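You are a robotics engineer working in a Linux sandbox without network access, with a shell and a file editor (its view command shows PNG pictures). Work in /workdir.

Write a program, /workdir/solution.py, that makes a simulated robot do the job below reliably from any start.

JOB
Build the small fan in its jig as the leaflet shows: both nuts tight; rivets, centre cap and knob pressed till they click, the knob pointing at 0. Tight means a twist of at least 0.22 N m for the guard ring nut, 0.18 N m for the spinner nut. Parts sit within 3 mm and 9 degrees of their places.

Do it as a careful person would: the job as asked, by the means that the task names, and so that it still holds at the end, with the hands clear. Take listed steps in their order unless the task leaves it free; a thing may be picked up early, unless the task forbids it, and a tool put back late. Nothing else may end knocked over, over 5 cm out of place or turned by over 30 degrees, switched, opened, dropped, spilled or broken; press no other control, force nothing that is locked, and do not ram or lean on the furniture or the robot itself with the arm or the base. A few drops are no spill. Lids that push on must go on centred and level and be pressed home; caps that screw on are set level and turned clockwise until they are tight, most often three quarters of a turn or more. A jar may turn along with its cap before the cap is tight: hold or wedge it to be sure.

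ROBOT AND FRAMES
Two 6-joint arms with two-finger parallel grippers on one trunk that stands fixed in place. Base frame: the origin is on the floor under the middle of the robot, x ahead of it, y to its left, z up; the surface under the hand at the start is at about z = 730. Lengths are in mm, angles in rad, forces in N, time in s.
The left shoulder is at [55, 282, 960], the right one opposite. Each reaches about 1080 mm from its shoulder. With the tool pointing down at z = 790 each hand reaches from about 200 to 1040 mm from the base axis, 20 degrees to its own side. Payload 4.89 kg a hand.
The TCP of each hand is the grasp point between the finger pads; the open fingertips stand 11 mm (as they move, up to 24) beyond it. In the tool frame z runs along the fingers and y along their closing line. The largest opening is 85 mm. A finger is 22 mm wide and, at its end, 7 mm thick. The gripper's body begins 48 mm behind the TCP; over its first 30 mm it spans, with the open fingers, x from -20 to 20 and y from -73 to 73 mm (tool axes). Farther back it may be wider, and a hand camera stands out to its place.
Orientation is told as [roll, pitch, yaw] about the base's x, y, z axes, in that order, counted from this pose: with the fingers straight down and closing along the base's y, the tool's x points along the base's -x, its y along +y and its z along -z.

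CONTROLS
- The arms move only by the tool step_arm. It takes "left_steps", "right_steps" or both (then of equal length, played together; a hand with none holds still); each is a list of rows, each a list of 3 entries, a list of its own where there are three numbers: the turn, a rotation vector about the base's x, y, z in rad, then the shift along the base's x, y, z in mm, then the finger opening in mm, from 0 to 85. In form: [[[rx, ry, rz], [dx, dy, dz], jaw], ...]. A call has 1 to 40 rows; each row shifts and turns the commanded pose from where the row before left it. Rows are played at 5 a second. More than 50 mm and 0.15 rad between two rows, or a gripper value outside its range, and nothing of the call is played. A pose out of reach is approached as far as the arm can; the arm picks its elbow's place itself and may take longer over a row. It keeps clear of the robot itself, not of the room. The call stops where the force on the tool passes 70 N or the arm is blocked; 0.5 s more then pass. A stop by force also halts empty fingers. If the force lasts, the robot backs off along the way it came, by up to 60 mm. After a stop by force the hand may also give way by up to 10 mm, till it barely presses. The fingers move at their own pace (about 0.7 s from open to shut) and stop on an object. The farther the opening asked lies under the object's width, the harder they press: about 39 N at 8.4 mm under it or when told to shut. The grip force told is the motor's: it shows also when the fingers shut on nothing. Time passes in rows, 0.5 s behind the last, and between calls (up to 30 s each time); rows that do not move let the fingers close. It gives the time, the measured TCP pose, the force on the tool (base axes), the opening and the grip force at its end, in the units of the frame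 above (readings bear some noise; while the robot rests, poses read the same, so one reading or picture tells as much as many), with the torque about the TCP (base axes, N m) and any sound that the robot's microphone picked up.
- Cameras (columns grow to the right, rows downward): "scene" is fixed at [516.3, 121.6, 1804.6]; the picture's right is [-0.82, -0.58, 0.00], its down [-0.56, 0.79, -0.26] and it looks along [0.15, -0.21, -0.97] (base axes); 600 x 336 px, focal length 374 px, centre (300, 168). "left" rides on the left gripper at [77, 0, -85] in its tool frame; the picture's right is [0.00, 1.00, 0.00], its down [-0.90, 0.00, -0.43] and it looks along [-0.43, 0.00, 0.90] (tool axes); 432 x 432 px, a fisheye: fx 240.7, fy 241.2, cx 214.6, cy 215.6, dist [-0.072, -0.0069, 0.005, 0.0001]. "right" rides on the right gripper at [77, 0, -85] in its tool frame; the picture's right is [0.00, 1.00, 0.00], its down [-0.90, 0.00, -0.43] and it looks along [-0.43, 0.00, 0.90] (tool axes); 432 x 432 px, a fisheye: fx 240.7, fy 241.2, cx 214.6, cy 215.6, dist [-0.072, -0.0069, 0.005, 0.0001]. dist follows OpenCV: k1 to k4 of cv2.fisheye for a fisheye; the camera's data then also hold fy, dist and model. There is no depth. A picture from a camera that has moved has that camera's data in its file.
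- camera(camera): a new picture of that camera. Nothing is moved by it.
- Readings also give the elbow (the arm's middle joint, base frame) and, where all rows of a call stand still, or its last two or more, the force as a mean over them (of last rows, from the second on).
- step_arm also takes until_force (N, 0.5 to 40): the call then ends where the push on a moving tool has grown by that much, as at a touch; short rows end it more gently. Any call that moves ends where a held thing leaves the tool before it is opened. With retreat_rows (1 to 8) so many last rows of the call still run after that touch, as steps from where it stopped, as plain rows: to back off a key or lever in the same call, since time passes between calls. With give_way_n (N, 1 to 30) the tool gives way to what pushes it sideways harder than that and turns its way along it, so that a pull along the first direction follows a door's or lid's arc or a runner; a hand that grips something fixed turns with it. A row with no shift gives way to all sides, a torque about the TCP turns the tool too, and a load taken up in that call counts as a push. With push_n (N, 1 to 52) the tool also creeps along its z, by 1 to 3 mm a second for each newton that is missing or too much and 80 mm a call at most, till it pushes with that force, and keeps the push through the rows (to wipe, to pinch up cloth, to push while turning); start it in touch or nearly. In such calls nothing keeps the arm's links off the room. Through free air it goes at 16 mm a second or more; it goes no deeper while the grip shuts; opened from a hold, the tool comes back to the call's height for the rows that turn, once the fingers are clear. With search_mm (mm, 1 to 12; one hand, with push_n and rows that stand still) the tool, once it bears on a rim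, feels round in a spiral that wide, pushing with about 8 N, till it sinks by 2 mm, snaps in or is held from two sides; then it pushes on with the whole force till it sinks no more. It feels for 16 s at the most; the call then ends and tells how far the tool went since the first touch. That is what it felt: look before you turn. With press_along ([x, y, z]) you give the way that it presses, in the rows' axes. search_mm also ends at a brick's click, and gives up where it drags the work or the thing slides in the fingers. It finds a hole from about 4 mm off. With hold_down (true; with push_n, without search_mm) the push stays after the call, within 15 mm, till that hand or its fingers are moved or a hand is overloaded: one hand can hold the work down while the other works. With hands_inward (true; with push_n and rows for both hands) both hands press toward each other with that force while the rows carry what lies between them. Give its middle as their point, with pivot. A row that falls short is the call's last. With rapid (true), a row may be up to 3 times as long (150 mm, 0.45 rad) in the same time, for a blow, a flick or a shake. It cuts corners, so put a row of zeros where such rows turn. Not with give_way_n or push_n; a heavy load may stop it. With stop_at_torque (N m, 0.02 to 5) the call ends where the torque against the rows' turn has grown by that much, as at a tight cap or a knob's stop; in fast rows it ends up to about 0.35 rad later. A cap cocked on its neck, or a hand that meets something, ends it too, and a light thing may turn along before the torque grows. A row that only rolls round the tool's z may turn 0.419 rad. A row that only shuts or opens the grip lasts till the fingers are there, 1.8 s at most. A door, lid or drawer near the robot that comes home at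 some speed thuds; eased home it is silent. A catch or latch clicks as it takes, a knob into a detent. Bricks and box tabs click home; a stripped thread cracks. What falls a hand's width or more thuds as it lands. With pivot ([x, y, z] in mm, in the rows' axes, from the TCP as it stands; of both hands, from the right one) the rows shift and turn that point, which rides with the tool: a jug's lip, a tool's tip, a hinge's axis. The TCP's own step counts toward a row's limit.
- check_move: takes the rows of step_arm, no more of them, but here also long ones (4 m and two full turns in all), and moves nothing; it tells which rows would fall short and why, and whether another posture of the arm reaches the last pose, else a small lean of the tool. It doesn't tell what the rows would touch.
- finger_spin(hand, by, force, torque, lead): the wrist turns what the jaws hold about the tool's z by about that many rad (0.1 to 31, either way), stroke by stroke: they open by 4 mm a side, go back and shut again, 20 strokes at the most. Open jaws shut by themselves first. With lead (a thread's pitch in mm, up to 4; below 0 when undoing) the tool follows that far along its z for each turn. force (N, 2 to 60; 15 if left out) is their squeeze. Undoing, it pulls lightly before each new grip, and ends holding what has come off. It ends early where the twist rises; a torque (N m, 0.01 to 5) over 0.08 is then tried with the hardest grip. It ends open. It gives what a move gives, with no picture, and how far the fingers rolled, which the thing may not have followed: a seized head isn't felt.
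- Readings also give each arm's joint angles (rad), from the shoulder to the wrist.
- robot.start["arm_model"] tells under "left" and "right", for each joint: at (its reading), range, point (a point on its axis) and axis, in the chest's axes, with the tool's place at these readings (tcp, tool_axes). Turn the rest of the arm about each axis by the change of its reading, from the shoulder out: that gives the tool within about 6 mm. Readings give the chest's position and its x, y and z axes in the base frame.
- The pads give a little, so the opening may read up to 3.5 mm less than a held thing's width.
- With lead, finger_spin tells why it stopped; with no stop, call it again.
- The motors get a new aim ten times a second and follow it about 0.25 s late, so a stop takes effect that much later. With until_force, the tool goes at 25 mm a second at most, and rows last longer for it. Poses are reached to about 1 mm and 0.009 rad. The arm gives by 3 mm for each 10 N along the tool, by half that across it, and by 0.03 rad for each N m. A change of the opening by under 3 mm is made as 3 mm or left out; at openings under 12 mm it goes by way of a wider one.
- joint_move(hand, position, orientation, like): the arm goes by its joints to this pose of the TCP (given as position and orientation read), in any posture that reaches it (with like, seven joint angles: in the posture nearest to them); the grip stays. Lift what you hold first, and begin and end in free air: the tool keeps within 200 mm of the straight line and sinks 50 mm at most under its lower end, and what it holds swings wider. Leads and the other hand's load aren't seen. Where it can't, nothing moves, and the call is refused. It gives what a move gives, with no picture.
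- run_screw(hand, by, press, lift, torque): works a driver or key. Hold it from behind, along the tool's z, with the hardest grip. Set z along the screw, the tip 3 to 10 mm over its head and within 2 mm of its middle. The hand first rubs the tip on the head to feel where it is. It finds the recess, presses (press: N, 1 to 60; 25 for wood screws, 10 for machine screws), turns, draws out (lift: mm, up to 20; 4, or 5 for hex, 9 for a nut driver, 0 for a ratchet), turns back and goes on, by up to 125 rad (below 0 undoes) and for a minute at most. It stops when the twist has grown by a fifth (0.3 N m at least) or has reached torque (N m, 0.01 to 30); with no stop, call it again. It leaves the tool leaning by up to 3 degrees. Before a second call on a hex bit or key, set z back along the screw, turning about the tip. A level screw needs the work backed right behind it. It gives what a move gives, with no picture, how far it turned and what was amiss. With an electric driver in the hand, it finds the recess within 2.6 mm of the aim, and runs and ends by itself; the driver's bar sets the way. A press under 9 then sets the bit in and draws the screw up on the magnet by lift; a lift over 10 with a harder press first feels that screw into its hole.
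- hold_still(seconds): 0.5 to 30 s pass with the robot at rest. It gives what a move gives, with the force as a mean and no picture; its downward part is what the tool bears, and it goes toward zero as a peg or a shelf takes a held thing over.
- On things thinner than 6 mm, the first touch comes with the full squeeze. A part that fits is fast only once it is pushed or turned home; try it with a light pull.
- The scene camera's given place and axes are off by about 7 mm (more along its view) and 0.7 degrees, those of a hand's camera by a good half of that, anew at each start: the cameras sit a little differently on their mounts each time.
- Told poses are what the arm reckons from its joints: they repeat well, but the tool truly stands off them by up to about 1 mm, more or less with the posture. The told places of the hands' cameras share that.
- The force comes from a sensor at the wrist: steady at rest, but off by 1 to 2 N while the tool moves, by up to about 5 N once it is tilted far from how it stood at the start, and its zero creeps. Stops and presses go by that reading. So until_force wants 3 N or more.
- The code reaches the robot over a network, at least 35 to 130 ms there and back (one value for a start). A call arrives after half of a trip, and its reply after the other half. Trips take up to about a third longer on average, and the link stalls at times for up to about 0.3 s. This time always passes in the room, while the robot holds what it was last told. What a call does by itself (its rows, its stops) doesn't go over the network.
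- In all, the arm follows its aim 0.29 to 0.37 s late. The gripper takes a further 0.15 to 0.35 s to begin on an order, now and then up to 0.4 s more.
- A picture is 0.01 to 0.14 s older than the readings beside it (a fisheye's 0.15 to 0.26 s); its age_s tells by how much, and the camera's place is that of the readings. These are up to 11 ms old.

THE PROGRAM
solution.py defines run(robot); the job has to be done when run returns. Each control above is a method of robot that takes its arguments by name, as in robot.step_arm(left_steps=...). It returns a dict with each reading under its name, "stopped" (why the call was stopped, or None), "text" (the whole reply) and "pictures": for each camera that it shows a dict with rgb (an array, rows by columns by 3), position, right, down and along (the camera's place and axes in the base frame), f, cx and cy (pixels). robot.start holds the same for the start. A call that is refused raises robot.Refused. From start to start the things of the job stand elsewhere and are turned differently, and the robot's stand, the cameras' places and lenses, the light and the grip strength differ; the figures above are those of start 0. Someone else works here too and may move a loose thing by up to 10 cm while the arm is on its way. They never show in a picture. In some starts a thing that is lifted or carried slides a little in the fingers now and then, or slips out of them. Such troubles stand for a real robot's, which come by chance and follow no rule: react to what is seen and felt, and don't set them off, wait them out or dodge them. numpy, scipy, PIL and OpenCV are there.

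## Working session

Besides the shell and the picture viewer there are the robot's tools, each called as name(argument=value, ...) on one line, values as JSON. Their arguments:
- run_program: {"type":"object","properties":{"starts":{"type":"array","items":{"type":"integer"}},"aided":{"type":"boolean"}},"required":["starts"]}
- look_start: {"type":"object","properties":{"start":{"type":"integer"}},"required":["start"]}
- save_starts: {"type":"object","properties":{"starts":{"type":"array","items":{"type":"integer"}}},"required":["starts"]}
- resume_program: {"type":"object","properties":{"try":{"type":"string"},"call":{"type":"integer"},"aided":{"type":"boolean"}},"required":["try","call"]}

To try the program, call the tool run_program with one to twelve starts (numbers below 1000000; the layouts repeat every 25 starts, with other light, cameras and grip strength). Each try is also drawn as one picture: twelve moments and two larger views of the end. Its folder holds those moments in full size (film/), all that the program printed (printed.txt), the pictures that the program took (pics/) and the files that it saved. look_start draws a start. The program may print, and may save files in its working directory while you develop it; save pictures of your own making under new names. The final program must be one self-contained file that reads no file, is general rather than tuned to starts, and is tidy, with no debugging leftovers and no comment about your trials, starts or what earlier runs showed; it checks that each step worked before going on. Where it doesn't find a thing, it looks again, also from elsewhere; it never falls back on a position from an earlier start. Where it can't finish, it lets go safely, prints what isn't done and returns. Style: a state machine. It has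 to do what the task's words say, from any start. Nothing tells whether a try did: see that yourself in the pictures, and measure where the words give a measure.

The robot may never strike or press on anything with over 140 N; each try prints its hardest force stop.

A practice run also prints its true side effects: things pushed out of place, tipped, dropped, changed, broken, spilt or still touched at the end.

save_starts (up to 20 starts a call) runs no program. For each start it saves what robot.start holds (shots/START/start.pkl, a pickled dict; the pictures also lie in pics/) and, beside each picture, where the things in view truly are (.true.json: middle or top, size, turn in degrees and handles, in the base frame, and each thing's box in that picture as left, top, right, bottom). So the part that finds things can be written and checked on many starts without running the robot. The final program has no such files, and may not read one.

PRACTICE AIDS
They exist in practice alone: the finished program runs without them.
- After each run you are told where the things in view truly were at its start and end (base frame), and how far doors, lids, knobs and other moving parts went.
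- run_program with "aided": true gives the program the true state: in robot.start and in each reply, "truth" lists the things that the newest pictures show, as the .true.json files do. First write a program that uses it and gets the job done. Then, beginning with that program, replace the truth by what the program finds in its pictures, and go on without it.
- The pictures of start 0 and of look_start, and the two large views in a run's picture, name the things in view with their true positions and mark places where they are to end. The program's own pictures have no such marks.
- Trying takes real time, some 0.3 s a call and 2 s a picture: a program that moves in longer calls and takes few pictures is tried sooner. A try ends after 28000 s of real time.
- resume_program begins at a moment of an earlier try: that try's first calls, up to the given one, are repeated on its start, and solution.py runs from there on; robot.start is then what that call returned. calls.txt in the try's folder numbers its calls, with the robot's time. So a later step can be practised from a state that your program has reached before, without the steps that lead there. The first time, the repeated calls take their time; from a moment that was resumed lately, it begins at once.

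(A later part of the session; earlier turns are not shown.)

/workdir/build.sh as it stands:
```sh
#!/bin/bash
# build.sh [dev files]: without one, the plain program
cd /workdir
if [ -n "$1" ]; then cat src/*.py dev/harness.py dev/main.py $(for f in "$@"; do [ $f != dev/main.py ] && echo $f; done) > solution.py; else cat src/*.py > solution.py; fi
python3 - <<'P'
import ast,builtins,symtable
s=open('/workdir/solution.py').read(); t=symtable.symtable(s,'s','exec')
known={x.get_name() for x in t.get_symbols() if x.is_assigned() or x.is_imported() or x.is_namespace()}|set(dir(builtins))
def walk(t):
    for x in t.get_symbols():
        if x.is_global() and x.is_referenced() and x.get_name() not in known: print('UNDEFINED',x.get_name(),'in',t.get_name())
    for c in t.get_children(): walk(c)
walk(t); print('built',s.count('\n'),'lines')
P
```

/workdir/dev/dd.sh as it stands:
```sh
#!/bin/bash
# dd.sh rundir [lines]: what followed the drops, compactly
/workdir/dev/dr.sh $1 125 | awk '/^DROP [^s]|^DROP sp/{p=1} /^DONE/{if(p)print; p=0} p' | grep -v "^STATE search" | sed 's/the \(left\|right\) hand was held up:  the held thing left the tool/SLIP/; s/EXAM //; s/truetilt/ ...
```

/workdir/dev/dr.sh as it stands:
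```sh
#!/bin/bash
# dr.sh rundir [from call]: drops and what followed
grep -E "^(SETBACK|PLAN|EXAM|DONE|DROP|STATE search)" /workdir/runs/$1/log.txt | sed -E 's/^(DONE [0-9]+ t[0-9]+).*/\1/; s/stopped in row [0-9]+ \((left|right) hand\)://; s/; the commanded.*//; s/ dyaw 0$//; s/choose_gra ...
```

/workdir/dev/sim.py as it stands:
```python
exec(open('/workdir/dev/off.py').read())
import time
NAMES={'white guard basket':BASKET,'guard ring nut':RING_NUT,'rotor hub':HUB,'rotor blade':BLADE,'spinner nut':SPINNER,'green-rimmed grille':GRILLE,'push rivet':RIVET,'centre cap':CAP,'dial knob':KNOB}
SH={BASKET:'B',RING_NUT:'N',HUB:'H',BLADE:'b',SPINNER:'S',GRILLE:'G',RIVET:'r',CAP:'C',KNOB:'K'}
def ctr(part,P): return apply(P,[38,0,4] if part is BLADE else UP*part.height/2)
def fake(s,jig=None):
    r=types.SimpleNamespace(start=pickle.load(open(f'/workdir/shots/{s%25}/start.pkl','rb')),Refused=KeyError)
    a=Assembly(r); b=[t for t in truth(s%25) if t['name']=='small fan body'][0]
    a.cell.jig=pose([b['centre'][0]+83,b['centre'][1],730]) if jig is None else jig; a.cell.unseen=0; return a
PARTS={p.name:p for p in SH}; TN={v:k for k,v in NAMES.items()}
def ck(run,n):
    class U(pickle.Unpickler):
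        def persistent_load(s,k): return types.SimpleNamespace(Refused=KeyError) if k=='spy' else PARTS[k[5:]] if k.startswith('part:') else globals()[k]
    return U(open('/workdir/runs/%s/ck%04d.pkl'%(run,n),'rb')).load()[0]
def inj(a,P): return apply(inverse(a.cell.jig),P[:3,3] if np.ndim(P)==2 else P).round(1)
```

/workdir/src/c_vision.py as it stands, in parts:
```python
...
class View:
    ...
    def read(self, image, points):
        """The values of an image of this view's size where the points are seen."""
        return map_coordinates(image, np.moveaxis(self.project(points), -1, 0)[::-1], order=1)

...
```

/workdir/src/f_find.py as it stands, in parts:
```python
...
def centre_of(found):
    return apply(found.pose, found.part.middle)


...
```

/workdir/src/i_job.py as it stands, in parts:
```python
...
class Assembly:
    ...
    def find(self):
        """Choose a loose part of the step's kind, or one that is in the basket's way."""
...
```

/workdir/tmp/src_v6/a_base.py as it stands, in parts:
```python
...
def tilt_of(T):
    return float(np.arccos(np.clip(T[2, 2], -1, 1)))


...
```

```bash
cd /workdir; for s in 404 418; do echo "== $s"; ./dev/dd.sh 030_start$s 34; done
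```

```text
== 404
DROP blade row 9/25 n 158 hand [-121,-51,184] [([-147,-58,24],26),([-175,-183,22],0),([-175,-261,22],0)]
0.81  n 172 blade@[-174.6,-183.1,21.3] t2 err[-0,0.3,-0.8] tt 0 dyaw -1
PLAN right 0.12 w 3 open 17 pick 2/-9 put 0/99 seat tilt 0 [-7,13,108]
DONE 3 t457
DROP blade row 20/32 n 260 hand [-70,16,182] [([-47,10,94],25),([-25,46,109],5),([53,0,110],6)]
0.99 T n 275 blade@[-45.7,10.1,94] t25 err[1.6,-0.4,-0.2] tt 25 dyaw -1
PLAN right 1.70 w 3 open 11 pick 7/63 put 32/29 board tilt 0 [-34,216,13]
0.87  n 298 blade@[-38.4,175.9,12.7] t12 err[0.6,-0.5,-0.5] tt 13
PLAN left 0.27 w 3 open 17 pick 12/-101 put 0/-96 seat tilt 0 [-6,-13,108]
!! inspect 321 it cannot be seen in its seat
0.73  n 334 blade@[-26.2,-42.5,115] t15 err[0.2,-0.9,0.9] tt 20 dyaw 1
PLAN right 0.36 w 3 open 17 pick 15/-136 put 0/-138 seat tilt 0 [4,-2,108]
!! pick 341 SLIP
0.47 T n 353 blade@[-24.6,-41.9,119] t154 err[0.8,-0.3,0.8] tt 27 dyaw 19
PLAN right 5.91 w 59 open 67 pick 16/43 put 16/-1 board tilt 154 [-149,152,24]
!! pick 359 the fingers are 4.4 mm apart,not on the part
0.53 T n 371 blade@[-22.8,-43.2,114.3] t22 err[1.6,-0.7,-0.9] tt 22 dyaw -2
PLAN right 0.66 w 3 open 17 pick 21/45 put 8/11 board tilt 0 [-157,163,13]
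0.88  n 393 blade@[-184.4,134.9,13.7] t13 err[-0.3,-0.8,0.5] tt 13 dyaw -0
PLAN left 0.59 w 3 open 11 pick 13/-116 put 0/-97 seat tilt 0 [4,-2,108]
!! carry 401 SLIP
0.67 T n 414 blade@[-39.4,-9.7,100.1] t146 err[0.9,-0.1,-0.1] tt 145 dyaw -3
!! choose_grasp 414 no grasp fits
0.68 T n 425 blade@[-39.7,-9.8,100.4] t146 err[0.7,-0.2,0.3] tt 145 dyaw -3
!! choose_grasp 425 no grasp fits
0.70 T n 436 blade@[-39.7,-9.8,100.8] t146 err[0.6,-0.3,0.6] tt 145 dyaw -4
!! choose_grasp 436 no grasp fits
0.70 T n 448 blade@[-39.6,-9.8,100.3] t146 err[0.7,-0.2,0.1] tt 145 dyaw -2
!! choose_grasp 448 no grasp fits
0.69 T n 459 blade@[-39.7,-9.6,100.6] t146 err[0.7,-0,0.5] tt 145 dyaw -3
!! choose_grasp 459 no grasp fits
0.68 T n 470 blade@[-39.8,-9.6,100.3] t147 err[0.5,-0.1,0.1] tt 145 dyaw -2
!! choose_grasp 470 no grasp fits
0.71 T n 482 blade@[-39.7,-9.6,100.1] t147 err[0.6,-0.1,-0.1] tt 145 dyaw -2
== 418
DROP blade row 13/17 n 193 hand [37,0,186] [([-174,-106,22],0),([-9,-46,94],23),([-174,-262,22],0)]
0.79 T n 209 blade@[-8.9,-45.4,94] t21 err[-0,0.8,0] tt 23 dyaw -0
PLAN right 1.40 w 3 open 11 pick 25/-31 put 33/-57 board tilt 0 [8,196,13]
0.88  n 231 blade@[44.8,186.3,12.9] t11 err[-0.2,0.6,-0.2] tt 13 dyaw -1
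PLAN left 0.10 w 3 open 17 pick 11/-12 put 0/26 seat tilt 0 [14,0,108]
!! inspect 249 it does not sit true in its seat
0.81 T n 260 blade@[50.8,4.7,102] t17 err[0.8,0.9,-1] tt 19 dyaw -1
PLAN left 0.45 w 3 open 17 pick 16/21 put 4/-8 board tilt 0 [-82,196,13]
0.87  n 282 blade@[-47.9,180.4,12.6] t10 err[0.1,0.7,-0.4] tt 13 dyaw -1
PLAN left 0.09 w 3 open 17 pick 10/-12 put 0/26 seat tilt 0 [16,3,108]
!! inspect 300 it does not sit true in its seat
0.97  n 311 blade@[50.5,3.1,103.5] t17 err[0.5,0.4,0.5] tt 20 dyaw -1
PLAN left 0.45 w 3 open 17 pick 16/24 put 5/-8 board tilt 0 [-82,196,13]
0.89  n 333 blade@[-47.3,180.4,12.7] t11 err[-0.3,0.7,-0.3] tt 13 dyaw -1
PLAN left 0.10 w 3 open 17 pick 11/-12 put 0/26 seat tilt 0 [16,3,108]
!! inspect 355 it does not sit true in its seat
choose_grasp 1.03  n 366 blade@[50.5,3.6,103.4] t17 err[0.5,0.9,0.4] tt 20 dyaw -0
PLAN left 1.04 w 3 open 7 pick 17/22 put 0/26 seat tilt 0 [16,3,108]
!! inspect 388 it does not sit true in its seat
0.95  n 399 blade@[50.2,4,103.6] t16 err[0.1,0.3,0.6] tt 19 dyaw -1
PLAN left 1.04 w 3 open 7 pick 16/22 put 0/26 seat tilt 0 [16,3,108]
!! inspect 417 it does not sit true in its seat
0.98  n 428 blade@[50.4,3.3,103.6] t16 err[0.3,0.6,0.6] tt 20 dyaw -1
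PLAN left 1.03 w 3 open 7 pick 16/21 put 0/26 seat tilt 0 [16,3,108]
!! pick 433 the fingers met something on the way down
choose_grasp 1.04  n 445 blade@[50.4,3.4,103.1] t17 err[0.3,0.7,0.1] tt 20 dyaw -1
PLAN left 1.04 w 3 open 11 pick 17/21 put 0/26 seat tilt 0 [16,3,108]
!! inspect 465 it does not sit true in its seat
0.91  n 476 blade@[50.4,3.2,103.7] t17 err[0.3,0.5,0.6] tt 20 dyaw -1
PLAN left 1.04 w 3 open 11 pick 17/21 put 0/26 seat tilt 0 [16,3,108]
!! inspect 494 it does not sit true in its seat
0.97  n 505 blade@[50.5,2.1,103.3] t18 err[0.4,0.3,0.3] tt 21 dyaw -1
PLAN left 1.04 w 3 open 11 pick 18/20 put 0/26 seat tilt 0 [16,3,108]
!! pick 510 the fingers met something on the way down
```

```bash
cd /workdir; for s in 414 415; do echo "== $s"; ./dev/dd.sh 030_start$s 22; done; ls runs/030_start404 | grep -v pkl; head -c 600 runs/030_start404/calls.txt; cat dev/dr.sh dev/lg.sh dev/sum.sh
```

```text
== 414
DROP blade row 8/17 n 151 hand [-50,-73,181] [([-175,-105,22],0),([-66,-124,18],146),([-175,-261,22],0)]
0.79  n 165 blade@[-174.3,-261.8,21.1] t4 err[0.9,-0.7,-0.6] tt 0 dyaw -2
PLAN right 0.04 w 3 open 17 pick 4/-2 put 0/-20 seat tilt 0 [15,-2,108]
!! carry 173 SLIP
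0.78  n 187 blade@[-174.4,-105.7,21.4] t3 err[0.6,-0.7,-0.2] tt 0 dyaw -1
PLAN right 0.06 w 3 open 17 pick 3/-17 put 0/-20 seat tilt 0 [15,-2,108]
DONE 3 t503
DROP blade row 14/28 n 259 hand [-98,42,181] [([52,-2,109],6),([-66,-124,18],146),([-175,81,20],180)]
0.56 T n 277 blade@[-65.6,-127.1,24.5] t165 err[0.5,-2.9,6.9] tt 146 dyaw -139
!! choose_grasp 277 no grasp fits
0.71 T n 289 blade@[-174.9,80.3,20.3] t178 err[-0.1,-0.7,0.6] tt 180 dyaw -6
PLAN left 5.16 w 10 open 24 pick 13/31 put 13/-0 board tilt 178 [-148,127,24]
0.62 T n 311 blade@[-185.1,136.4,20] t178 err[0.7,-0.6,0.4] tt 180 dyaw -27
PLAN left 4.90 w 10 open 24 pick 2/-1 put 2/-2 board tilt 178 [-148,126,24]
0.68 T n 333 blade@[-184.4,136.4,20] t178 err[0.4,-0.5,0.4] tt 180 dyaw -17
PLAN left 4.91 w 10 open 24 pick 2/-2 put 2/10 board tilt 178 [-147,134,24]
0.62 T n 355 blade@[-186.7,135.4,19.9] t177 err[0.1,-0.6,0.3] tt 180 dyaw -21
PLAN left 4.95 w 10 open 24 pick 3/10 put 3/-8 board tilt 177 [-149,123,24]
0.74 T n 377 blade@[-185,137.5,20] t178 err[-0.2,-0.5,0.4] tt 180 dyaw -29
PLAN left 4.92 w 10 open 24 pick 2/-8 put 2/-1 board tilt 178 [-148,127,24]
0.65 T n 399 blade@[-185,137,20.3] t178 err[-0.3,-1,0.7] tt 180 dyaw 7
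PLAN left 4.92 w 10 open 24 pick 2/-2 put 2/8 board tilt 178 [-147,133,24]
== 415
DROP blade row 7/22 n 173 hand [-118,-121,179] [([-174,-104,22],0),([-138,-151,13],13),([-174,-260,22],0)]
0.87  n 187 blade@[-137.4,-152.4,12.9] t11 err[0.8,-1.1,0.1] tt 13 dyaw -1
PLAN right 1.20 w 3 open 11 pick 6/-36 put 17/-5 board tilt 0 [-217,123,13]
0.84  n 209 blade@[-181.8,138.9,13.1] t10 err[-0.4,-0.7,0.3] tt 13 dyaw -2
PLAN left 0.25 w 3 open 17 pick 10/32 put 0/137 seat tilt 0 [-7,12,108]
DONE 3 t599
DROP blade row 10/16 n 278 hand [-7,-21,186] [([-47,-36,113],26),([-25,46,109],7),([-26,-45,110],5)]
find 0.45 T n 292 blade@[-66.2,-28,99.7] t0 err[-18.8,8.3,-13.1] tt 26 dyaw 27
find 0.44 T n 300 blade@[-35.4,-18.5,93.1] t0 err[12,17.7,-19.7] tt 26 dyaw 27
!! search 327 it is not in sight
find 0.45 T n 341 blade@[-66.3,-27.3,97.4] t0 err[-19,9,-15.4] tt 26 dyaw 27
find 0.44 T n 349 blade@[-35.6,-17.5,94] t0 err[11.7,18.7,-18.8] tt 26 dyaw 27
calls.txt
film
film.png
log.txt
pics
printed.txt
solution.py
1 3.7 s step_arm
2 6.2 s step_arm
3 6.3 s camera
4 9.6 s step_arm
5 9.7 s camera
6 12.2 s step_arm
7 12.3 s camera
8 16.8 s step_arm
9 16.8 s camera
10 21.2 s step_arm
11 21.2 s camera
12 25.8 s step_arm
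13 25.8 s camera
14 30.3 s step_arm
15 36.9 s step_arm
16 36.9 s camera
17 39.4 s step_arm
18 39.5 s camera
19 44.0 s step_arm
20 44.1 s camera
21 48.4 s step_arm
22 48.4 s camera
23 53.0 s step_arm
24 53.0 s camera
25 58.7 s step_arm
26 58.8 s camera
27 64.8 s step_arm
28 64.9 s camera
29 72.1 s step_arm
30 76.0 s step_arm
31 76.0 s camera
32 81.6 s step_arm
33 81.6 s camera
34 87.9 s step_ar#!/bin/bash
# dr.sh rundir [from call]: drops and what followed
grep -E "^(SETBACK|PLAN|EXAM|DONE|DROP|STATE search)" /workdir/runs/$1/log.txt | sed -E 's/^(DONE [0-9]+ t[0-9]+).*/\1/; s/stopped in row [0-9]+ \((left|right) hand\)://; s/; the commanded.*//; s/ dyaw 0$//; s/choose_grasp (0\.|2\.)/\1/; s/\.0([],])/\1/g; s/, /,/g' | cut -c1-${2:-150}
#!/bin/bash
# lg.sh rundir [from call] [to call] [width]
grep -v "^left_\|^right_\|^chest\| camera \(left\|right\)\|^time" /workdir/runs/$1/log.txt | sed 's/the commanded pose now lies.*//; s/the force on the tool changed by as much as was asked/TOUCH/; s/stopped in row/row/; s/ (\(right\|left\) hand)//' | awk -v n=${2:-0} -v m=${3:-99999} 'BEGIN{p=(n==0)} /^#/{k=substr($1,2)+0; if(k>=n)p=1; if(k>m)p=0} p' | cut -c1-${4:-330}
#!/bin/bash
grep -E "^(SETBACK|PLAN|EXAM|HELD|DONE|FIT|LOOSE|DROP)" /workdir/runs/$1/log.txt | cut -c1-${2:-190}
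```

```bash
cd /workdir; ./dev/lg.sh 030_start418 232 262 230; cat tmp/show.py; cat runs/030_start418/printed.txt | head -5
```

```text
#232 t600 L  1r d[0.0, 0.0, 0.0] j17 -> 765.6,129.6,805.4 o 0.002,-0.302,-0.702 F 0.1,-0.1,-0.3 T 0.01,0,-0.01 w 17.2/0 
#233 t603 L  11r d[-13.0, 13.1, -9.8] j17 -> 753.3,142.9,796.3 o -0.188,0.014,-0.361 F -0.3,-0.3,0.7 T 0.06,-0.08,0.02 w 17.2/0 
FIT close_in [234] share 0.77 [0.54, 0.4, 0.02, -0.0, -0.0, 0.0]
FIT close_in [234] share 0.77 [0.54, 0.4, 0.02, -0.0, -0.0, 0.0]
#235 t604 L  4r d[-0.3, -1.2, -9.9] j17 -> 753.2,141.5,786 o -0.188,0.014,-0.361 F 0.1,-0.2,0.1 T 0.04,-0.02,0.01 w 17.2/0 
#236 t606 L  8r d[-1.1, -2.4, -13.8] j17 {'until_force': 5.0}-> 751.2,139.3,772.4 o -0.188,0.014,-0.361 F 0,-0.7,0.5 T 0.1,-0.04,0 w 17.2/0 
#237 t608 L  1r d[0.0, 0.0, 0.0] j0 -> 751.2,139.2,772.5 o -0.185,0.023,-0.361 F 0.1,-0.5,0.7 T 0.05,-0.01,0.01 w 3.2/44 
#238 t610 L  8r d[0.0, 0.0, 32.0] j0 -> 751.3,139.4,804.1 o -0.185,0.023,-0.361 F -0.2,-0.5,-0.3 T 0.05,-0.06,-0.02 w 3.2/44 
STATE carry n 238 t610
#239 t614 L  17r d[2.8, -196.6, 90.0] j0 -> 754,-57.1,894.6 o -0.002,0.002,0.005 F 0.2,0,0.5 T -0.01,0.01,0 w 2.8/43 
FIT in_hand [240] share 0.87 [-0.36, 0.35, 0.16, 0.0, 0.0, -0.0]
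FIT follow_fan [240] share 0.45 [1.61, 2.59, -0.18, -0.0, -0.0, 0.02]
FIT follow_fan [240] share 0.44 [-0.0, 0.03, -0.05, -0.0, -0.0, 0.0]
FIT follow_seat [240] share 0.00 [0.95, -0.21, 0.0, 0.0, 0.0, 0.0]
HELD blade@[51.2, 1.0, 135.0] t0 err[0.1, 1.2, -0.0] truetilt 2 dyaw 0 vs plan [-0.17, 0.35, -0.05, -0.0, 0.0, 0.0]
STATE insert n 240 t614
#241 t616 L  3r d[2.1, 2.8, -5.3] j0 -> 756.4,-54.3,889.4 o -0.002,0.002,0.023 F 0,-0.1,0.5 T 0.02,-0.01,0 w 2.8/44 
#242 t619 L  14r d[0.0, 0.0, -20.0] j0 {'until_force': 4.0}-> 756.7,-54.8,868.8 o -0.002,0.002,0.023 F 0.2,-0.1,0.4 T 0.01,0.02,0.03 w 2.8/43 
#243 t620 L  1r d[0.0, 0.0, 0.0] j11 -> 756.6,-54.8,868.7 o -0.002,0.002,0.023 F 0.2,-0.1,0.7 T -0.01,0.01,-0.01 w 10.8/0 
#244 t623 L  7r d[0.0, 0.0, 26.0] j11 -> 756.7,-54.6,894.7 o -0.002,0.002,0.023 F 0,-0.5,0 T 0.06,0,-0.02 w 10.8/0 
STATE inspect n 244 t623
#245 t625 L  7r d[-33.9, 50.5, 28.5] j11 -> 722.3,-4,923.8 o 0,0.004,0 F 0.3,-1,0.3 T 0.11,0.02,-0.01 w 10.8/0 
#246 t626 L  1r d[0.0, 0.0, 0.0] j85 -> 722.3,-4,923.8 o 0,0.004,0 F 0.1,-0.7,0.2 T 0.07,0.01,0 w 85.2/0 
#248 t629 L  8r d[0.1, -102.0, -0.1] j85 -> 722.7,-105.5,923.3 o 0,0.004,0 F 0,-0.2,0.4 T 0.04,0,0.01 w 85.2/0 
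FIT follow_fan [247, 249] share 0.50 [0.05, -0.08, -0.25, 0.0, 0.0, -0.0]
FIT follow_fan [247, 249] share 0.50 [-0.02, 0.0, -0.07, -0.0, 0.0, 0.0]
FIT inspect [247, 249] share 0.52 [-2.58, -1.97, 3.46, -0.2, 0.11, 0.04]
FIT inspect [247, 249] share 0.56 [-10.17, -2.05, 5.86, -0.18, 0.05, 0.04]
SETBACK inspect 249 it does not sit true in its seat
STATE recover n 249 t629
#250 t631 L  4r d[0.0, 0.0, 0.0] j85 -> 722.7,-105.5,923.3 o 0,0.004,0 F 0,-0.2,0.4 T 0.04,0.01,0.01 w 85.2/0 
#251 t632 L  1r d[0.0, 0.0, 0.0] j85 -> 722.7,-105.5,923.3 o 0,0.004,0 F 0,0,0.6 T 0.01,-0.01,0.02 w 85.2/0 
#252 t634 L  7r d[0.0, 0.0, 26.0] j85 -> 722.7,-105.7,949.6 o 0,0.004,0 F -0.2,0.1,-0.1 T -0.03,-0.01,-0.02 w 85.2/0 
STATE find n 252 t634
STATE examine n 252 t634
#253 t636 L  9r d[77.4, 10.3, -58.1] j85 -> 799.8,-95.4,891 o 0.002,-0.005,0 F -0.4,0.3,0.6 T -0.04,-0.07,0.01 w 85.2/0 
#255 t639 L  9r d[4.8, 84.0, 5.2] j85 -> 805,-11.3,896.4 o -0.002,0.152,0 F -0.1,-0.4,0.6 T 0.06,-0.04,-0.01 w 85.2/0 
FIT examine [254, 256] share 0.64 [-3.94, 0.55, -1.76, -0.17, 0.1, -0.01]
FIT examine [254, 256] share 0.64 [-4.12, -0.28, -1.14, -0.21, 0.11, 0.0]
#257 t643 L  10r d[-16.3, -44.8, -5.6] j85 -> 788.5,-56.3,890.9 o 0.002,-0.002,-0.434 F -0.1,0.2,0.9 T -0.04,-0.04,0.01 w 85.2/0 
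#259 t647 L  15r d[-0.4, 6.2, -0.0] j85 -> 788.5,-50.4,890.7 o 0.002,-0.004,0.567 F -0.4,-0.1,0.3 T -0.01,-0.07,0.02 w 85.2/0 
EXAM choose_grasp 0.81 T n 260 blade@[50.8, 4.7, 102.0] t17 err[0.8, 0.9, -1.0] truetilt 19 dyaw -1
STATE choose_grasp n 260 t647
PLAN left cost 0.45 w 3 open 17 pick 16/21 put 4/-8 board tilt 0 [-82.0, 196.0, 13.0]
STATE pick n 260 t647
#261 t669 L  1r d[0.0, 0.0, 0.0] j17 -> 788.5,-50.4,890.7 o 0.002,-0.004,0.567 F -0.4,-0.3,0.2 T 0.02,-0.07,0 w 17.2/0 
#262 t672 L  12r d[-24.9, 12.3, -7.1] j17 -> 763.2,-38,883.7 o -0.285,0.002,0.009 F 0,-0.4,0.1 T 0.06,-0.04,0.01 w 17.2/0 
FIT close_in [263] share 0.75 [-0.51, -1.6, 1.75, -0.05, 0.02, 0.03]
FIT close_in [263] share 0.75 [-0.5, -1.6, 1.72, -0.05, 0.02, 0.03]
"""show.py run half n1 n2 ... [@x,y,z in jig]: raw views around a place"""
exec(open('/workdir/dev/sim.py').read())
d='/workdir/runs/'+sys.argv[1]; half=int(sys.argv[2]); ns=[int(x) for x in sys.argv[3:] if x[0]!='@']; at=[x for x in sys.argv[3:] if x[0]=='@']
cks=[int(f[-8:-4]) for f in glob.glob(d+'/ck*.pkl')]; a=ck(sys.argv[1],min(cks))
c=apply(a.cell.jig,[float(x) for x in at[0][1:].split(',')]) if at else None
sheet([overlay(loadv(d,n),[],c,half,150/half if at else 0.8) for n in ns],min(len(ns),5 if at else 4))
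blade: injected drop
blade: it does not sit true in its seat
blade: it does not sit true in its seat
blade: it does not sit true in its seat
blade: it does not sit true in its seat
```

```bash
cd /workdir; python3 tmp/show.py 030_start418 55 140 142 206 208 240 247 249 254 256 @0,0,110 2>&1 | tail -3; grep -n "DONE 2" -B12 runs/030_start418/log.txt | cut -c1-150 | grep "camera\|DONE"
```

```text
                   ~~~~~^^^^^
  File "<string>", line 8, in loadv
FileNotFoundError: [Errno 2] No such file or directory: '/workdir/runs/030_start418/v0140.pkl'
266-#174 camera left
268-#176 camera left
273:DONE 2 t424 hub@[-0.6, 0.2, 114.0] t0 err[0.4, 0.5, -0.0] truetilt 0 dyaw 0 fan [-0.8  0.1] 90.5 [([633.0, -58.0, 800.0], -90.0)]
```

```bash
cd /workdir; ls runs/030_start418/v02[0-6]*.pkl | tr '\n' ' '; python3 tmp/show.py 030_start418 55 176 203 205 240 247 249 254 256 @0,0,110 2>&1 | tail -3
```

```text
runs/030_start418/v0203.pkl runs/030_start418/v0205.pkl runs/030_start418/v0207.pkl runs/030_start418/v0209.pkl runs/030_start418/v0212.pkl runs/030_start418/v0218.pkl runs/030_start418/v0225.pkl runs/030_start418/v0227.pkl runs/030_start418/v0229.pkl runs/030_start418/v0231.pkl runs/030_start418/v0234.pkl runs/030_start418/v0240.pkl runs/030_start418/v0247.pkl runs/030_start418/v0249.pkl runs/030_start418/v0254.pkl runs/030_start418/v0256.pkl runs/030_start418/v0258.pkl runs/030_start418/v0260.pkl runs/030_start418/v0263.pkl runs/030_start418/v0269.pkl 
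```

View /workdir/tmp/m.png

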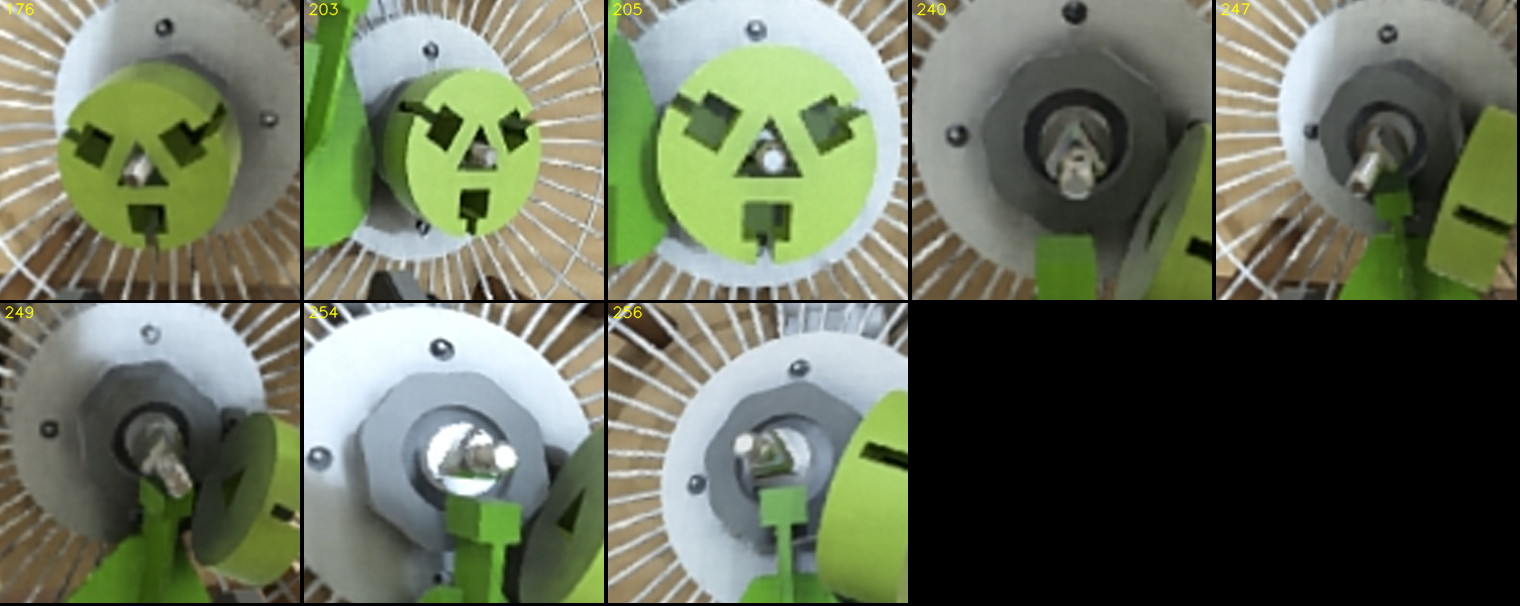

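```bash
cd /workdir; cp -r src tmp/src_v7; ./build.sh
```

```text
built 2485 lines
```

run_program(starts=[1001,1002], aided=false)

```text
start 1001: the program ran to its end; ended at 1105 s after 481 calls; force stops 0; side effects: none; picture: runs/031_start1001/film.png
truly, at the start (base frame, mm): white guard basket middle [803.0, 232.0, 764.0], turned 86.0 degrees; rotor hub middle [567.0, 163.0, 748.0], turned 50.0 degrees; rotor blade middle [594.0, -114.0, 752.0], turned 0.0 degrees; rotor blade middle [594.0, -192.0, 752.0], turned 0.0 degrees; rotor blade middle [594.0, -270.0, 752.0], turned 0.0 degrees; green-rimmed grille middle [788.0, -365.0, 760.0], turned 103.0 degrees; guard ring nut middle [598.0, 92.0, 746.0], turned -90.0 degrees; spinner nut middle [598.0, 237.0, 749.0], turned -90.0 degrees; push rivet middle [573.0, -343.0, 753.0], turned -90.0 degrees; push rivet middle [618.0, -343.0, 753.0], turned -90.0 degrees; push rivet middle [546.0, -385.0, 746.0], turned 11.0 degrees; push rivet middle [618.0, -386.0, 753.0], turned -90.0 degrees; centre cap middle [630.0, 333.0, 747.0], turned -13.0 degrees; dial knob middle [569.0, 301.0, 747.0], turned -77.0 degrees; small fan body middle [684.0, -8.0, 800.0], turned -90.0 degrees
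truly, at the end (base frame, mm): white guard basket middle [770.0, -8.0, 839.0], turned 90.0 degrees; rotor hub middle [770.0, -7.0, 844.0], turned 33.0 degrees; rotor blade middle [746.0, -54.0, 841.0], turned -117.0 degrees; rotor blade middle [823.0, -6.0, 841.0], turned 3.0 degrees; rotor blade middle [743.0, 37.0, 841.0], turned 123.0 degrees; green-rimmed grille middle [771.0, -7.0, 879.0], turned 90.0 degrees; guard ring nut middle [770.0, -8.0, 824.0], turned -62.0 degrees; spinner nut middle [770.0, -8.0, 863.0], turned -109.0 degrees; push rivet middle [855.0, 79.0, 862.0], turned -54.0 degrees; push rivet middle [685.0, -94.0, 862.0], turned -50.0 degrees; push rivet middle [684.0, 77.0, 862.0], turned -41.0 degrees; centre cap middle [771.0, -7.0, 898.0], turned -43.0 degrees; dial knob middle [602.0, -9.0, 784.0], turned -90.0 degrees
The fan is built.

start 1002: the program ran to its end; ended at 1376 s after 599 calls; force stops 0; side effects: none; picture: runs/031_start1002/film.png
truly, at the start (base frame, mm): white guard basket middle [930.0, 333.0, 764.0], turned 180.0 degrees; rotor hub middle [698.0, 167.0, 748.0], turned -90.0 degrees; rotor blade middle [694.0, -114.0, 752.0], turned 0.0 degrees; rotor blade middle [694.0, -192.0, 752.0], turned 0.0 degrees; rotor blade middle [694.0, -270.0, 752.0], turned 0.0 degrees; green-rimmed grille middle [893.0, -348.0, 760.0], turned -86.0 degrees; guard ring nut middle [698.0, 92.0, 746.0], turned -90.0 degrees; spinner nut middle [631.0, 320.0, 746.0], turned 129.0 degrees; push rivet middle [673.0, -343.0, 753.0], turned -90.0 degrees; push rivet middle [722.0, -320.0, 746.0], turned 85.0 degrees; push rivet middle [630.0, -375.0, 737.0], turned 128.0 degrees; push rivet middle [718.0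, -386.0, 753.0], turned -90.0 degrees; centre cap middle [676.0, 395.0, 746.0], turned -179.0 degrees; dial knob middle [748.0, 321.0, 747.0], turned -59.0 degrees; small fan body middle [784.0, -8.0, 800.0], turned -90.0 degrees; fan jig board middle [813.0, -8.0, 792.0], turned -90.0 degrees
truly, at the end (base frame, mm): white guard basket middle [868.0, -7.0, 839.0], turned -179.0 degrees; rotor hub middle [868.0, -8.0, 844.0], turned -89.0 degrees; rotor blade middle [842.0, -54.0, 841.0], turned -119.0 degrees; rotor blade middle [920.0, -8.0, 841.0], turned 1.0 degrees; rotor blade middle [842.0, 37.0, 841.0], turned 121.0 degrees; green-rimmed grille middle [868.0, -7.0, 879.0], turned -89.0 degrees; guard ring nut middle [867.0, -8.0, 824.0], turned -129.0 degrees; push rivet middle [954.0, -92.0, 862.0], turned -96.0 degrees; push rivet middle [781.0, 77.0, 862.0], turned 144.0 degrees; centre cap middle [868.0, -7.0, 898.0], turned 134.0 degrees; dial knob middle [699.0, -9.0, 784.0], turned -90.0 degrees
rivet: the right hand was held up: stopped in row 6 (right hand): the held thing left the tool; the commanded pose is now the measured one
The fan is built.
```

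View /workdir/runs/031_start1002/film.png

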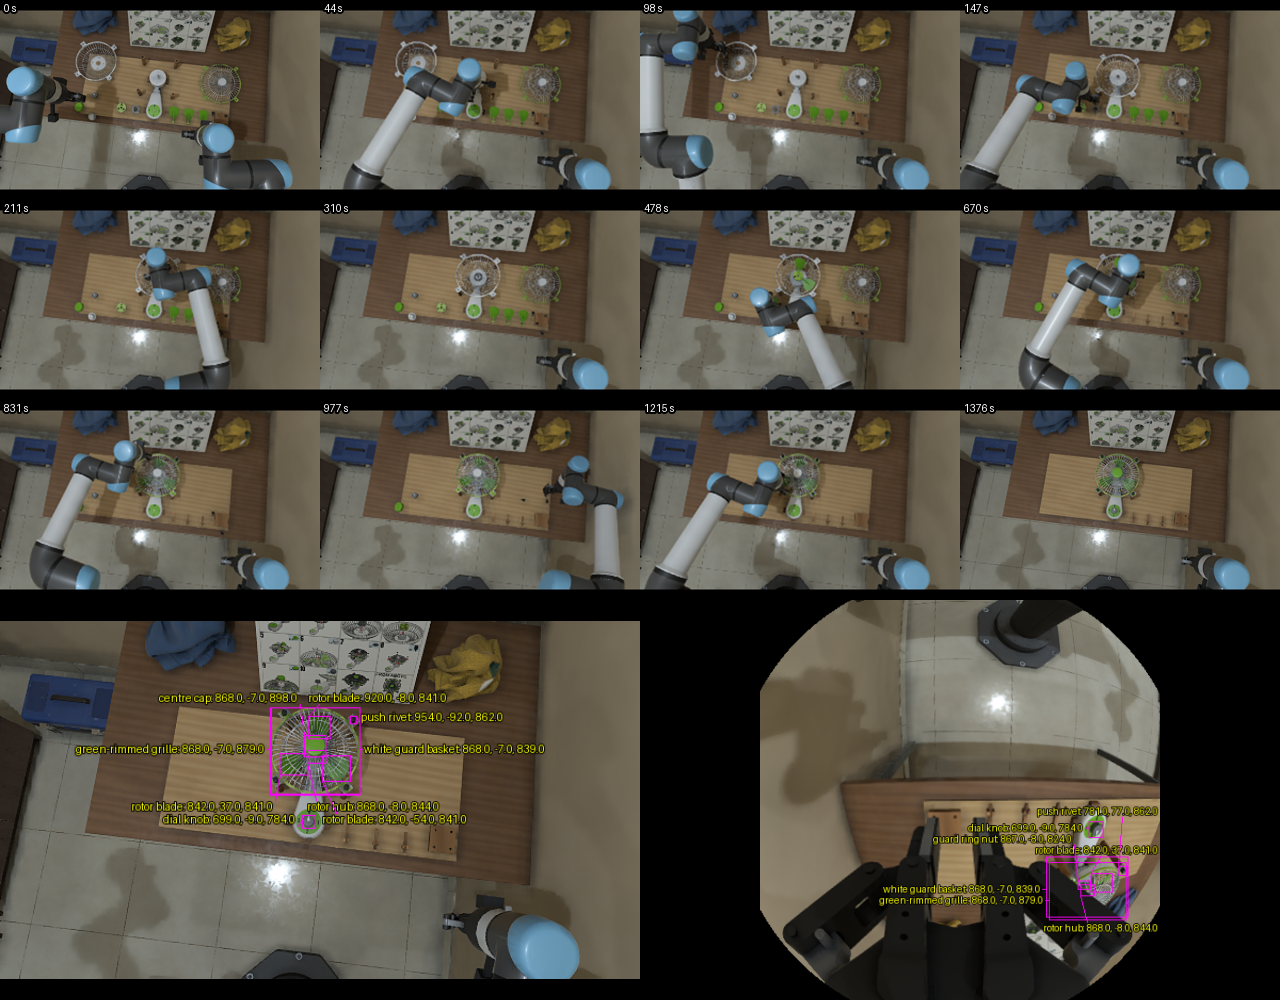

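```bash
cd /workdir; cat dev/sim.py dev/off.py; cat tmp/tplan.py; cat tmp/sub.py
```

```text
exec(open('/workdir/dev/off.py').read())
import time
NAMES={'white guard basket':BASKET,'guard ring nut':RING_NUT,'rotor hub':HUB,'rotor blade':BLADE,'spinner nut':SPINNER,'green-rimmed grille':GRILLE,'push rivet':RIVET,'centre cap':CAP,'dial knob':KNOB}
SH={BASKET:'B',RING_NUT:'N',HUB:'H',BLADE:'b',SPINNER:'S',GRILLE:'G',RIVET:'r',CAP:'C',KNOB:'K'}
def ctr(part,P): return apply(P,[38,0,4] if part is BLADE else UP*part.height/2)
def fake(s,jig=None):
    r=types.SimpleNamespace(start=pickle.load(open(f'/workdir/shots/{s%25}/start.pkl','rb')),Refused=KeyError)
    a=Assembly(r); b=[t for t in truth(s%25) if t['name']=='small fan body'][0]
    a.cell.jig=pose([b['centre'][0]+83,b['centre'][1],730]) if jig is None else jig; a.cell.unseen=0; return a
PARTS={p.name:p for p in SH}; TN={v:k for k,v in NAMES.items()}
def ck(run,n):
    class U(pickle.Unpickler):
        def persistent_load(s,k): return types.SimpleNamespace(Refused=KeyError) if k=='spy' else PARTS[k[5:]] if k.startswith('part:') else globals()[k]
    return U(open('/workdir/runs/%s/ck%04d.pkl'%(run,n),'rb')).load()[0]
def inj(a,P): return apply(inverse(a.cell.jig),P[:3,3] if np.ndim(P)==2 else P).round(1)
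"""offline helpers: loads the program's sources"""
import glob,pickle,types,json,sys
for f in sorted(glob.glob('/workdir/src/*.py')): exec(compile(open(f).read(),f,'exec'))
np.set_printoptions(suppress=True,linewidth=200,precision=2)
def RUN(n): return glob.glob('/workdir/runs/%03d_*'%n)[0] if isinstance(n,int) else n
def loadv(run,n=None,mount=None):
    f=run if n is None else RUN(run)+'/v%04d.pkl'%n
    d=pickle.load(open(f,'rb')); T=d['told']
    pic=dict(rgb=d['rgb'],f=d['focal'][0],fy=d['focal'][1],cx=d['centre'][0],cy=d['centre'][1],dist=d['dist'],right=T[:3,0],down=T[:3,1],along=T[:3,2],position=T[:3,3])
    v=View(pic,types.SimpleNamespace(mount=d['mount'] if mount is None else mount,at=d['at'],width=d['width'])); v.truth=d['truth']; v.name=d['name']; v.n=int(f[-8:-4]); return v
def allv(run): return [loadv(f) for f in sorted(glob.glob(RUN(run)+'/v*.pkl'))]
def startv(s,h):
    d=pickle.load(open(f'/workdir/shots/{s}/start.pkl','rb')); r,p,y=d[h+'_orientation']
    return View(d['pictures'][h],types.SimpleNamespace(mount=np.zeros(6),at=tool_pose(d[h+'_position'],y,-p,r),width=85))
def overlay(v,items=(),centre=None,half=60,scale=4,mask=False,label=''):
    im=v.rgb[...,::-1].copy()
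    if mask: im[v.free==0]=im[v.free==0]//2+np.array([90,0,90],np.uint8)
    im=cv2.resize(im,None,fx=scale,fy=scale,interpolation=cv2.INTER_CUBIC)
    for shape,T in items:
        for e in shape(apply(inverse(T),v.eye)):
            for p in v.project(apply(T,e.points)): cv2.circle(im,tuple(np.round(((p+.5)*scale-.5)*4).astype(int)),4,(0,0,255),-1,cv2.LINE_AA,2)
    if centre is not None:
        c=v.project(centre) if len(centre)==3 else np.array(centre); c=np.clip(c,half,431-half).astype(int)
        im=im[int((c[1]-half)*scale):int((c[1]+half)*scale),int((c[0]-half)*scale):int((c[0]+half)*scale)].copy()
    cv2.putText(im,'%s %s'%(getattr(v,'n',''),label),(4,14),0,0.5,(0,255,255),1,cv2.LINE_AA)
    return im
def grid(v,T,ax,hw,hh,res,step=5):
    u,w={'z':([0,-1,0],[-1,0,0]),'x':([0,-1,0],[0,0,-1]),'y':([1,0,0],[0,0,-1])}[ax]
    A,B=np.meshgrid(np.arange(-hw,hw+1e-6,res),np.arange(-hh,hh+1e-6,res))
    uv=v.project(apply(T,A[...,None]*np.array(u)+B[...,None]*np.array(w))).astype(np.float32)
    im=cv2.remap(v.rgb,uv[...,0],uv[...,1],cv2.INTER_CUBIC)[...,::-1].copy(); ov=im.copy()
    for a in np.arange(-(hw//step)*step,hw+1,step): x=int(round((a+hw)/res)); cv2.line(ov,(x,0),(x,im.shape[0]),(255,255,0),1)
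    for b in np.arange(-(hh//step)*step,hh+1,step): y=int(round((b+hh)/res)); cv2.line(ov,(0,y),(im.shape[1],y),(255,255,0),1)
    im=cv2.addWeighted(im,0.75,ov,0.25,0)
    for a in np.arange(-(hw//step)*step,hw+1,step): cv2.putText(im,'%g'%(a*sum(u)+0),(int((a+hw)/res)+2,12),0,0.4,(0,255,255),1)
    for b in np.arange(-(hh//step)*step,hh+1,step): cv2.putText(im,'%g'%(b*sum(w)+0),(2,int((b+hh)/res)-2),0,0.4,(0,255,255),1)
    return im
def sheet(ims,cols,out='/workdir/tmp/m.png'):
    H=max(i.shape[0] for i in ims); W=max(i.shape[1] for i in ims)
    ims=[cv2.copyMakeBorder(i,0,H-i.shape[0]+3,0,W-i.shape[1]+3,cv2.BORDER_CONSTANT) for i in ims]
    while len(ims)%cols: ims.append(np.zeros_like(ims[0]))
    cv2.imwrite(out,np.vstack([np.hstack(ims[i:i+cols]) for i in range(0,len(ims),cols)]))
def truth(s):
    out=[]
    for c in ['scene','left','right']:
        for t in json.load(open(f'/workdir/shots/{s}/pics/000_{c}.true.json'))['things']:
            if not any(o['name']==t['name'] and o['centre']==t['centre'] for o in out): out.append(t)
    return out
def views_of(r):
    out={}
    for l in open(f'/workdir/runs/{r}/log.txt'):
        if l.startswith('VIEW'): _,n,lab=l.strip().split(' ',2); out.setdefault(lab,[]).append(loadv('/workdir/runs/'+r,int(n)))
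    return out
def jig_of(r): return pickle.load(open(f'/workdir/runs/{r}/jig.pkl','rb'))
exec(open('/workdir/dev/sim.py').read())
def why(a):
    c=a.cell; f=a.found; P=f.pose; R=c.rings(without=f)
    print('  FAIL',f.part.name,apply(inverse(c.jig),centre_of(f)).round(1),'dir %.0f tilt %.0f'%(np.degrees(np.arctan2(P[1,2],P[0,2])),np.degrees(tilt_of(P))),end=' ')
    print('best clearance',max(max([c.clearance(h,Q@g.tool,g.width+4,R,0.7) if c.reaches(h,Q@g.tool) else -99 for Q in f.part.turns(P) for h in c.hands_for(f)]) for g in f.part.grasps(P)))
lean=lambda T:int(round(np.degrees(np.arccos(min(1,-T[2,2])))))
for s in map(int,sys.argv[1:]):
    a=fake(s); c=a.cell; a.motor=c.jig; t0=time.time()
    for t in truth(s):
        if t['name'] not in NAMES: continue
        part=NAMES[t['name']]; cen=np.array(t['centre'],float); y=np.radians(t['yaw'])
        if part is RIVET:
            mid=cen+(5*heading(y)*np.sin(np.radians(t['tilt'])))
            P=min(part.guesses(c,mid),key=lambda P:abs(np.degrees(tilt_of(P))-t['tilt'])/20+abs(ctr(part,P)[2]-cen[2])/3+(5<t['tilt']<170)*abs(wrap(np.arctan2(P[1,2],P[0,2])-y)))
        else:
            P=min(part.guesses(c,cen+[15,0,0]*np.array(part is BLADE)),key=lambda P:abs(np.degrees(tilt_of(P))-t['tilt']))
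            if part is not BLADE: P=P@pose(yaw=y+np.pi/2-yaw_of(P))
        c.loose.append(Found(part,P,1.0))
    out=[]
    while a.step:
        a.find(); part=a.found.part
        for k in range(5):
            try: a.choose_grasp()
            except Setback: out.append(SH[part]+':FAIL'); why(a); c.loose=[f for f in c.loose if f.pose is not a.found.pose]; a.goal=a.seats()[0]; break
            p=a.plan; c.loose=[f for f in c.loose if f is not a.found]; gap=(p.opening-p.grasp.width)/2
            put=p.goal@p.grasp.tool
            out.append('%s%s%s%s%s'%(SH[part],p.hand.name[0].upper(),'' if gap>6 else '(%d)'%gap,'' if lean(p.pick)+lean(put)<3 else '%d>%d'%(lean(p.pick),lean(put)),{TO_SEAT:'',TO_HOLE:'~h',TO_BOARD:'~b',TO_LEFT_HAND:'~L'}[a.errand]))
            if a.errand==TO_LEFT_HAND:
                a.plan=p._replace(hand=c.left,grasp=RIVET.grasps(pose())[0]); r=a.choose_hole()
                out[-1]+={TO_SEAT:'',TO_HOLE:'~h'}[a.errand]+('!' if r.__name__!='carry' else '')
            if a.errand==TO_SEAT: break
            a.found=Found(part,part.settled(a.goal) if a.errand!=TO_HOLE else raised(a.goal,2.5),2.0); c.loose.append(a.found)
            if part is not a.step.part: break
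        if part is a.step.part: a.accept()
    print(s,' '.join(out),'%.0fs'%(time.time()-t0),flush=True)
def sub(f, old, new, count=1):
    p='/workdir/src/'+f; s=open(p).read()
    assert s.count(old)>=1, ('NOT FOUND',f,old[:60])
    assert count!=1 or s.count(old)==1, ('MANY',f,old[:60])
    open(p,'w').write(s.replace(old,new))
```

```bash
cd /workdir; cat > tmp/cases.py <<'E'
"""distinct tumbled poses at choose_grasp in all runs"""
exec(open('/workdir/dev/sim.py').read())
import re,os
out=[]
for d in sorted(glob.glob('/workdir/runs/0[12]*')+glob.glob('/workdir/runs/03*')):
    if not os.path.exists(d+'/log.txt'): continue
    run=d.split('/')[-1]; seen=[]
    for m in re.finditer(r'EXAM choose_grasp ([\d.]+) (T?) n (\d+) (\S.*?)@(.*)',open(d+'/log.txt').read()):
        if not m[2]: continue
        try: a=ck(run,int(m[3]))
        except Exception as e: continue
        f=a.found
        if f is None or any(np.linalg.norm(centre_of(f)-c)<15 for c in seen): continue
        seen.append(centre_of(f)); out.append((run,int(m[3]),f.part.name))
        print(run,m[3],f.part.name,inj(a,centre_of(f)).round(),'tilt %.0f'%np.degrees(tilt_of(f.pose)),'built',len(a.cell.built),m[1],m[5][m[5].find('err'):])
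pickle.dump(out,open('/workdir/tmp/cases.pkl','wb'))
E
python3 tmp/cases.py; grep -h "held thing left" runs/02[4-9]*/printed.txt runs/03*/printed.txt | cut -c1-60 | sed 's/the \(left\|right\) hand was held up: stopped in//' | sort | uniq -c
```

```text
026_start206 97 guard ring nut [-32.   9.  95.] tilt 4 built 1 0.51 err[0.3, -0.6, -1.0] truetilt 176 dyaw 0
026_start209 232 hub [-144.  119.   30.] tilt 35 built 2 0.78 err[-0.2, 0.6, 0.3] truetilt 35 dyaw 5
026_start213 228 blade [ 52. -20.  95.] tilt 24 built 4 0.66 err[-0.1, 0.4, 0.1] truetilt 26 dyaw -2
029_start309 763 knob [-30.  28.   1.] tilt 86 built 13 0.58 6
030_start401 245 blade [-122. -145.   18.] tilt 150 built 5 0.76 err[-0.3, -0.1, 1.2] truetilt 146 dyaw -9
030_start402 264 blade [-162.  -79.   23.] tilt 173 built 5 0.80 err[0.8, 0.7, 0.7] truetilt 170 dyaw 61
030_start402 312 blade [-29.  47.  95.] tilt 13 built 5 0.72 err[-0.9, -1.0, 1.2] truetilt 13 dyaw -1
030_start404 227 blade [-135.  -52.   29.] tilt 27 built 5 0.80 err[0.1, -0.1, 0.7] truetilt 26 dyaw 4
030_start404 275 blade [-47.  -5.  93.] tilt 25 built 5 0.99 err[1.6, -0.4, -0.2] truetilt 25 dyaw -1
030_start404 353 blade [-32. -55. 119.] tilt 154 built 5 0.47 err[0.8, -0.3, 0.8] truetilt 27 dyaw 19
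030_start404 414 blade [-39. -25.  99.] tilt 146 built 5 0.67 err[0.9, -0.1, -0.1] truetilt 145 dyaw -3
030_start408 238 spinner nut [-58. 142.  21.] tilt 179 built 6 0.80 err[-0.1, -1.4, 1.5] truetilt 180 dyaw 0
030_start408 260 spinner nut [-74. 167.  20.] tilt 180 built 6 0.79 err[-0.0, -1.3, 1.3] truetilt 180 dyaw 0
030_start411 279 blade [ 14. -51.  94.] tilt 24 built 4 0.70 err[-0.3, 0.5, -0.6] truetilt 27 dyaw -1
030_start411 329 blade [-141.  -43.   43.] tilt 148 built 5 0.71 err[-0.3, -1.0, 0.9] truetilt 150 dyaw 107
030_start414 214 blade [ -50. -129.   17.] tilt 150 built 4 0.85 err[1.8, -2.9, 1.4] truetilt 146 dyaw -14
030_start414 225 blade [-156. -249.   17.] tilt 29 built 4 0.62 err[1.6, -1.3, -0.9] truetilt 33 dyaw -2
030_start414 289 blade [-190.   78.   20.] tilt 178 built 4 0.71 err[-0.1, -0.7, 0.6] truetilt 180 dyaw -6
030_start414 311 blade [-199.  141.   19.] tilt 178 built 4 0.62 err[0.7, -0.6, 0.4] truetilt 180 dyaw -27
030_start414 810 blade [-202.  123.   18.] tilt 150 built 4 0.70 err[0.2, -0.6, 1.6] truetilt 146 dyaw -9
030_start414 846 blade [-198.  108.   18.] tilt 150 built 4 0.65 err[0.2, -0.1, 1.7] truetilt 146 dyaw -9
030_start414 864 blade [-192.   93.   17.] tilt 150 built 4 0.70 err[0.7, -1.1, 1.0] truetilt 146 dyaw -10
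030_start418 209 blade [  6. -48.  94.] tilt 21 built 3 0.79 err[-0.0, 0.8, 0.0] truetilt 23 dyaw -0
030_start418 260 blade [ 66.   5. 102.] tilt 17 built 3 0.81 err[0.8, 0.9, -1.0] truetilt 19 dyaw -1
      1 basket:  row 5 (left ha
      1 basket:  row 8 (left ha
      1 blade:  row 16 (left ha
      3 blade:  row 5 (right h
      2 blade:  row 8 (left han
      1 grille:  row 15 (right
      1 grille:  row 16 (right
      1 grille:  row 8 (right 
      1 knob:  row 12 (left han
      1 rivet:  row 11 (right 
      1 rivet:  row 13 (right 
      2 rivet:  row 6 (right h
```

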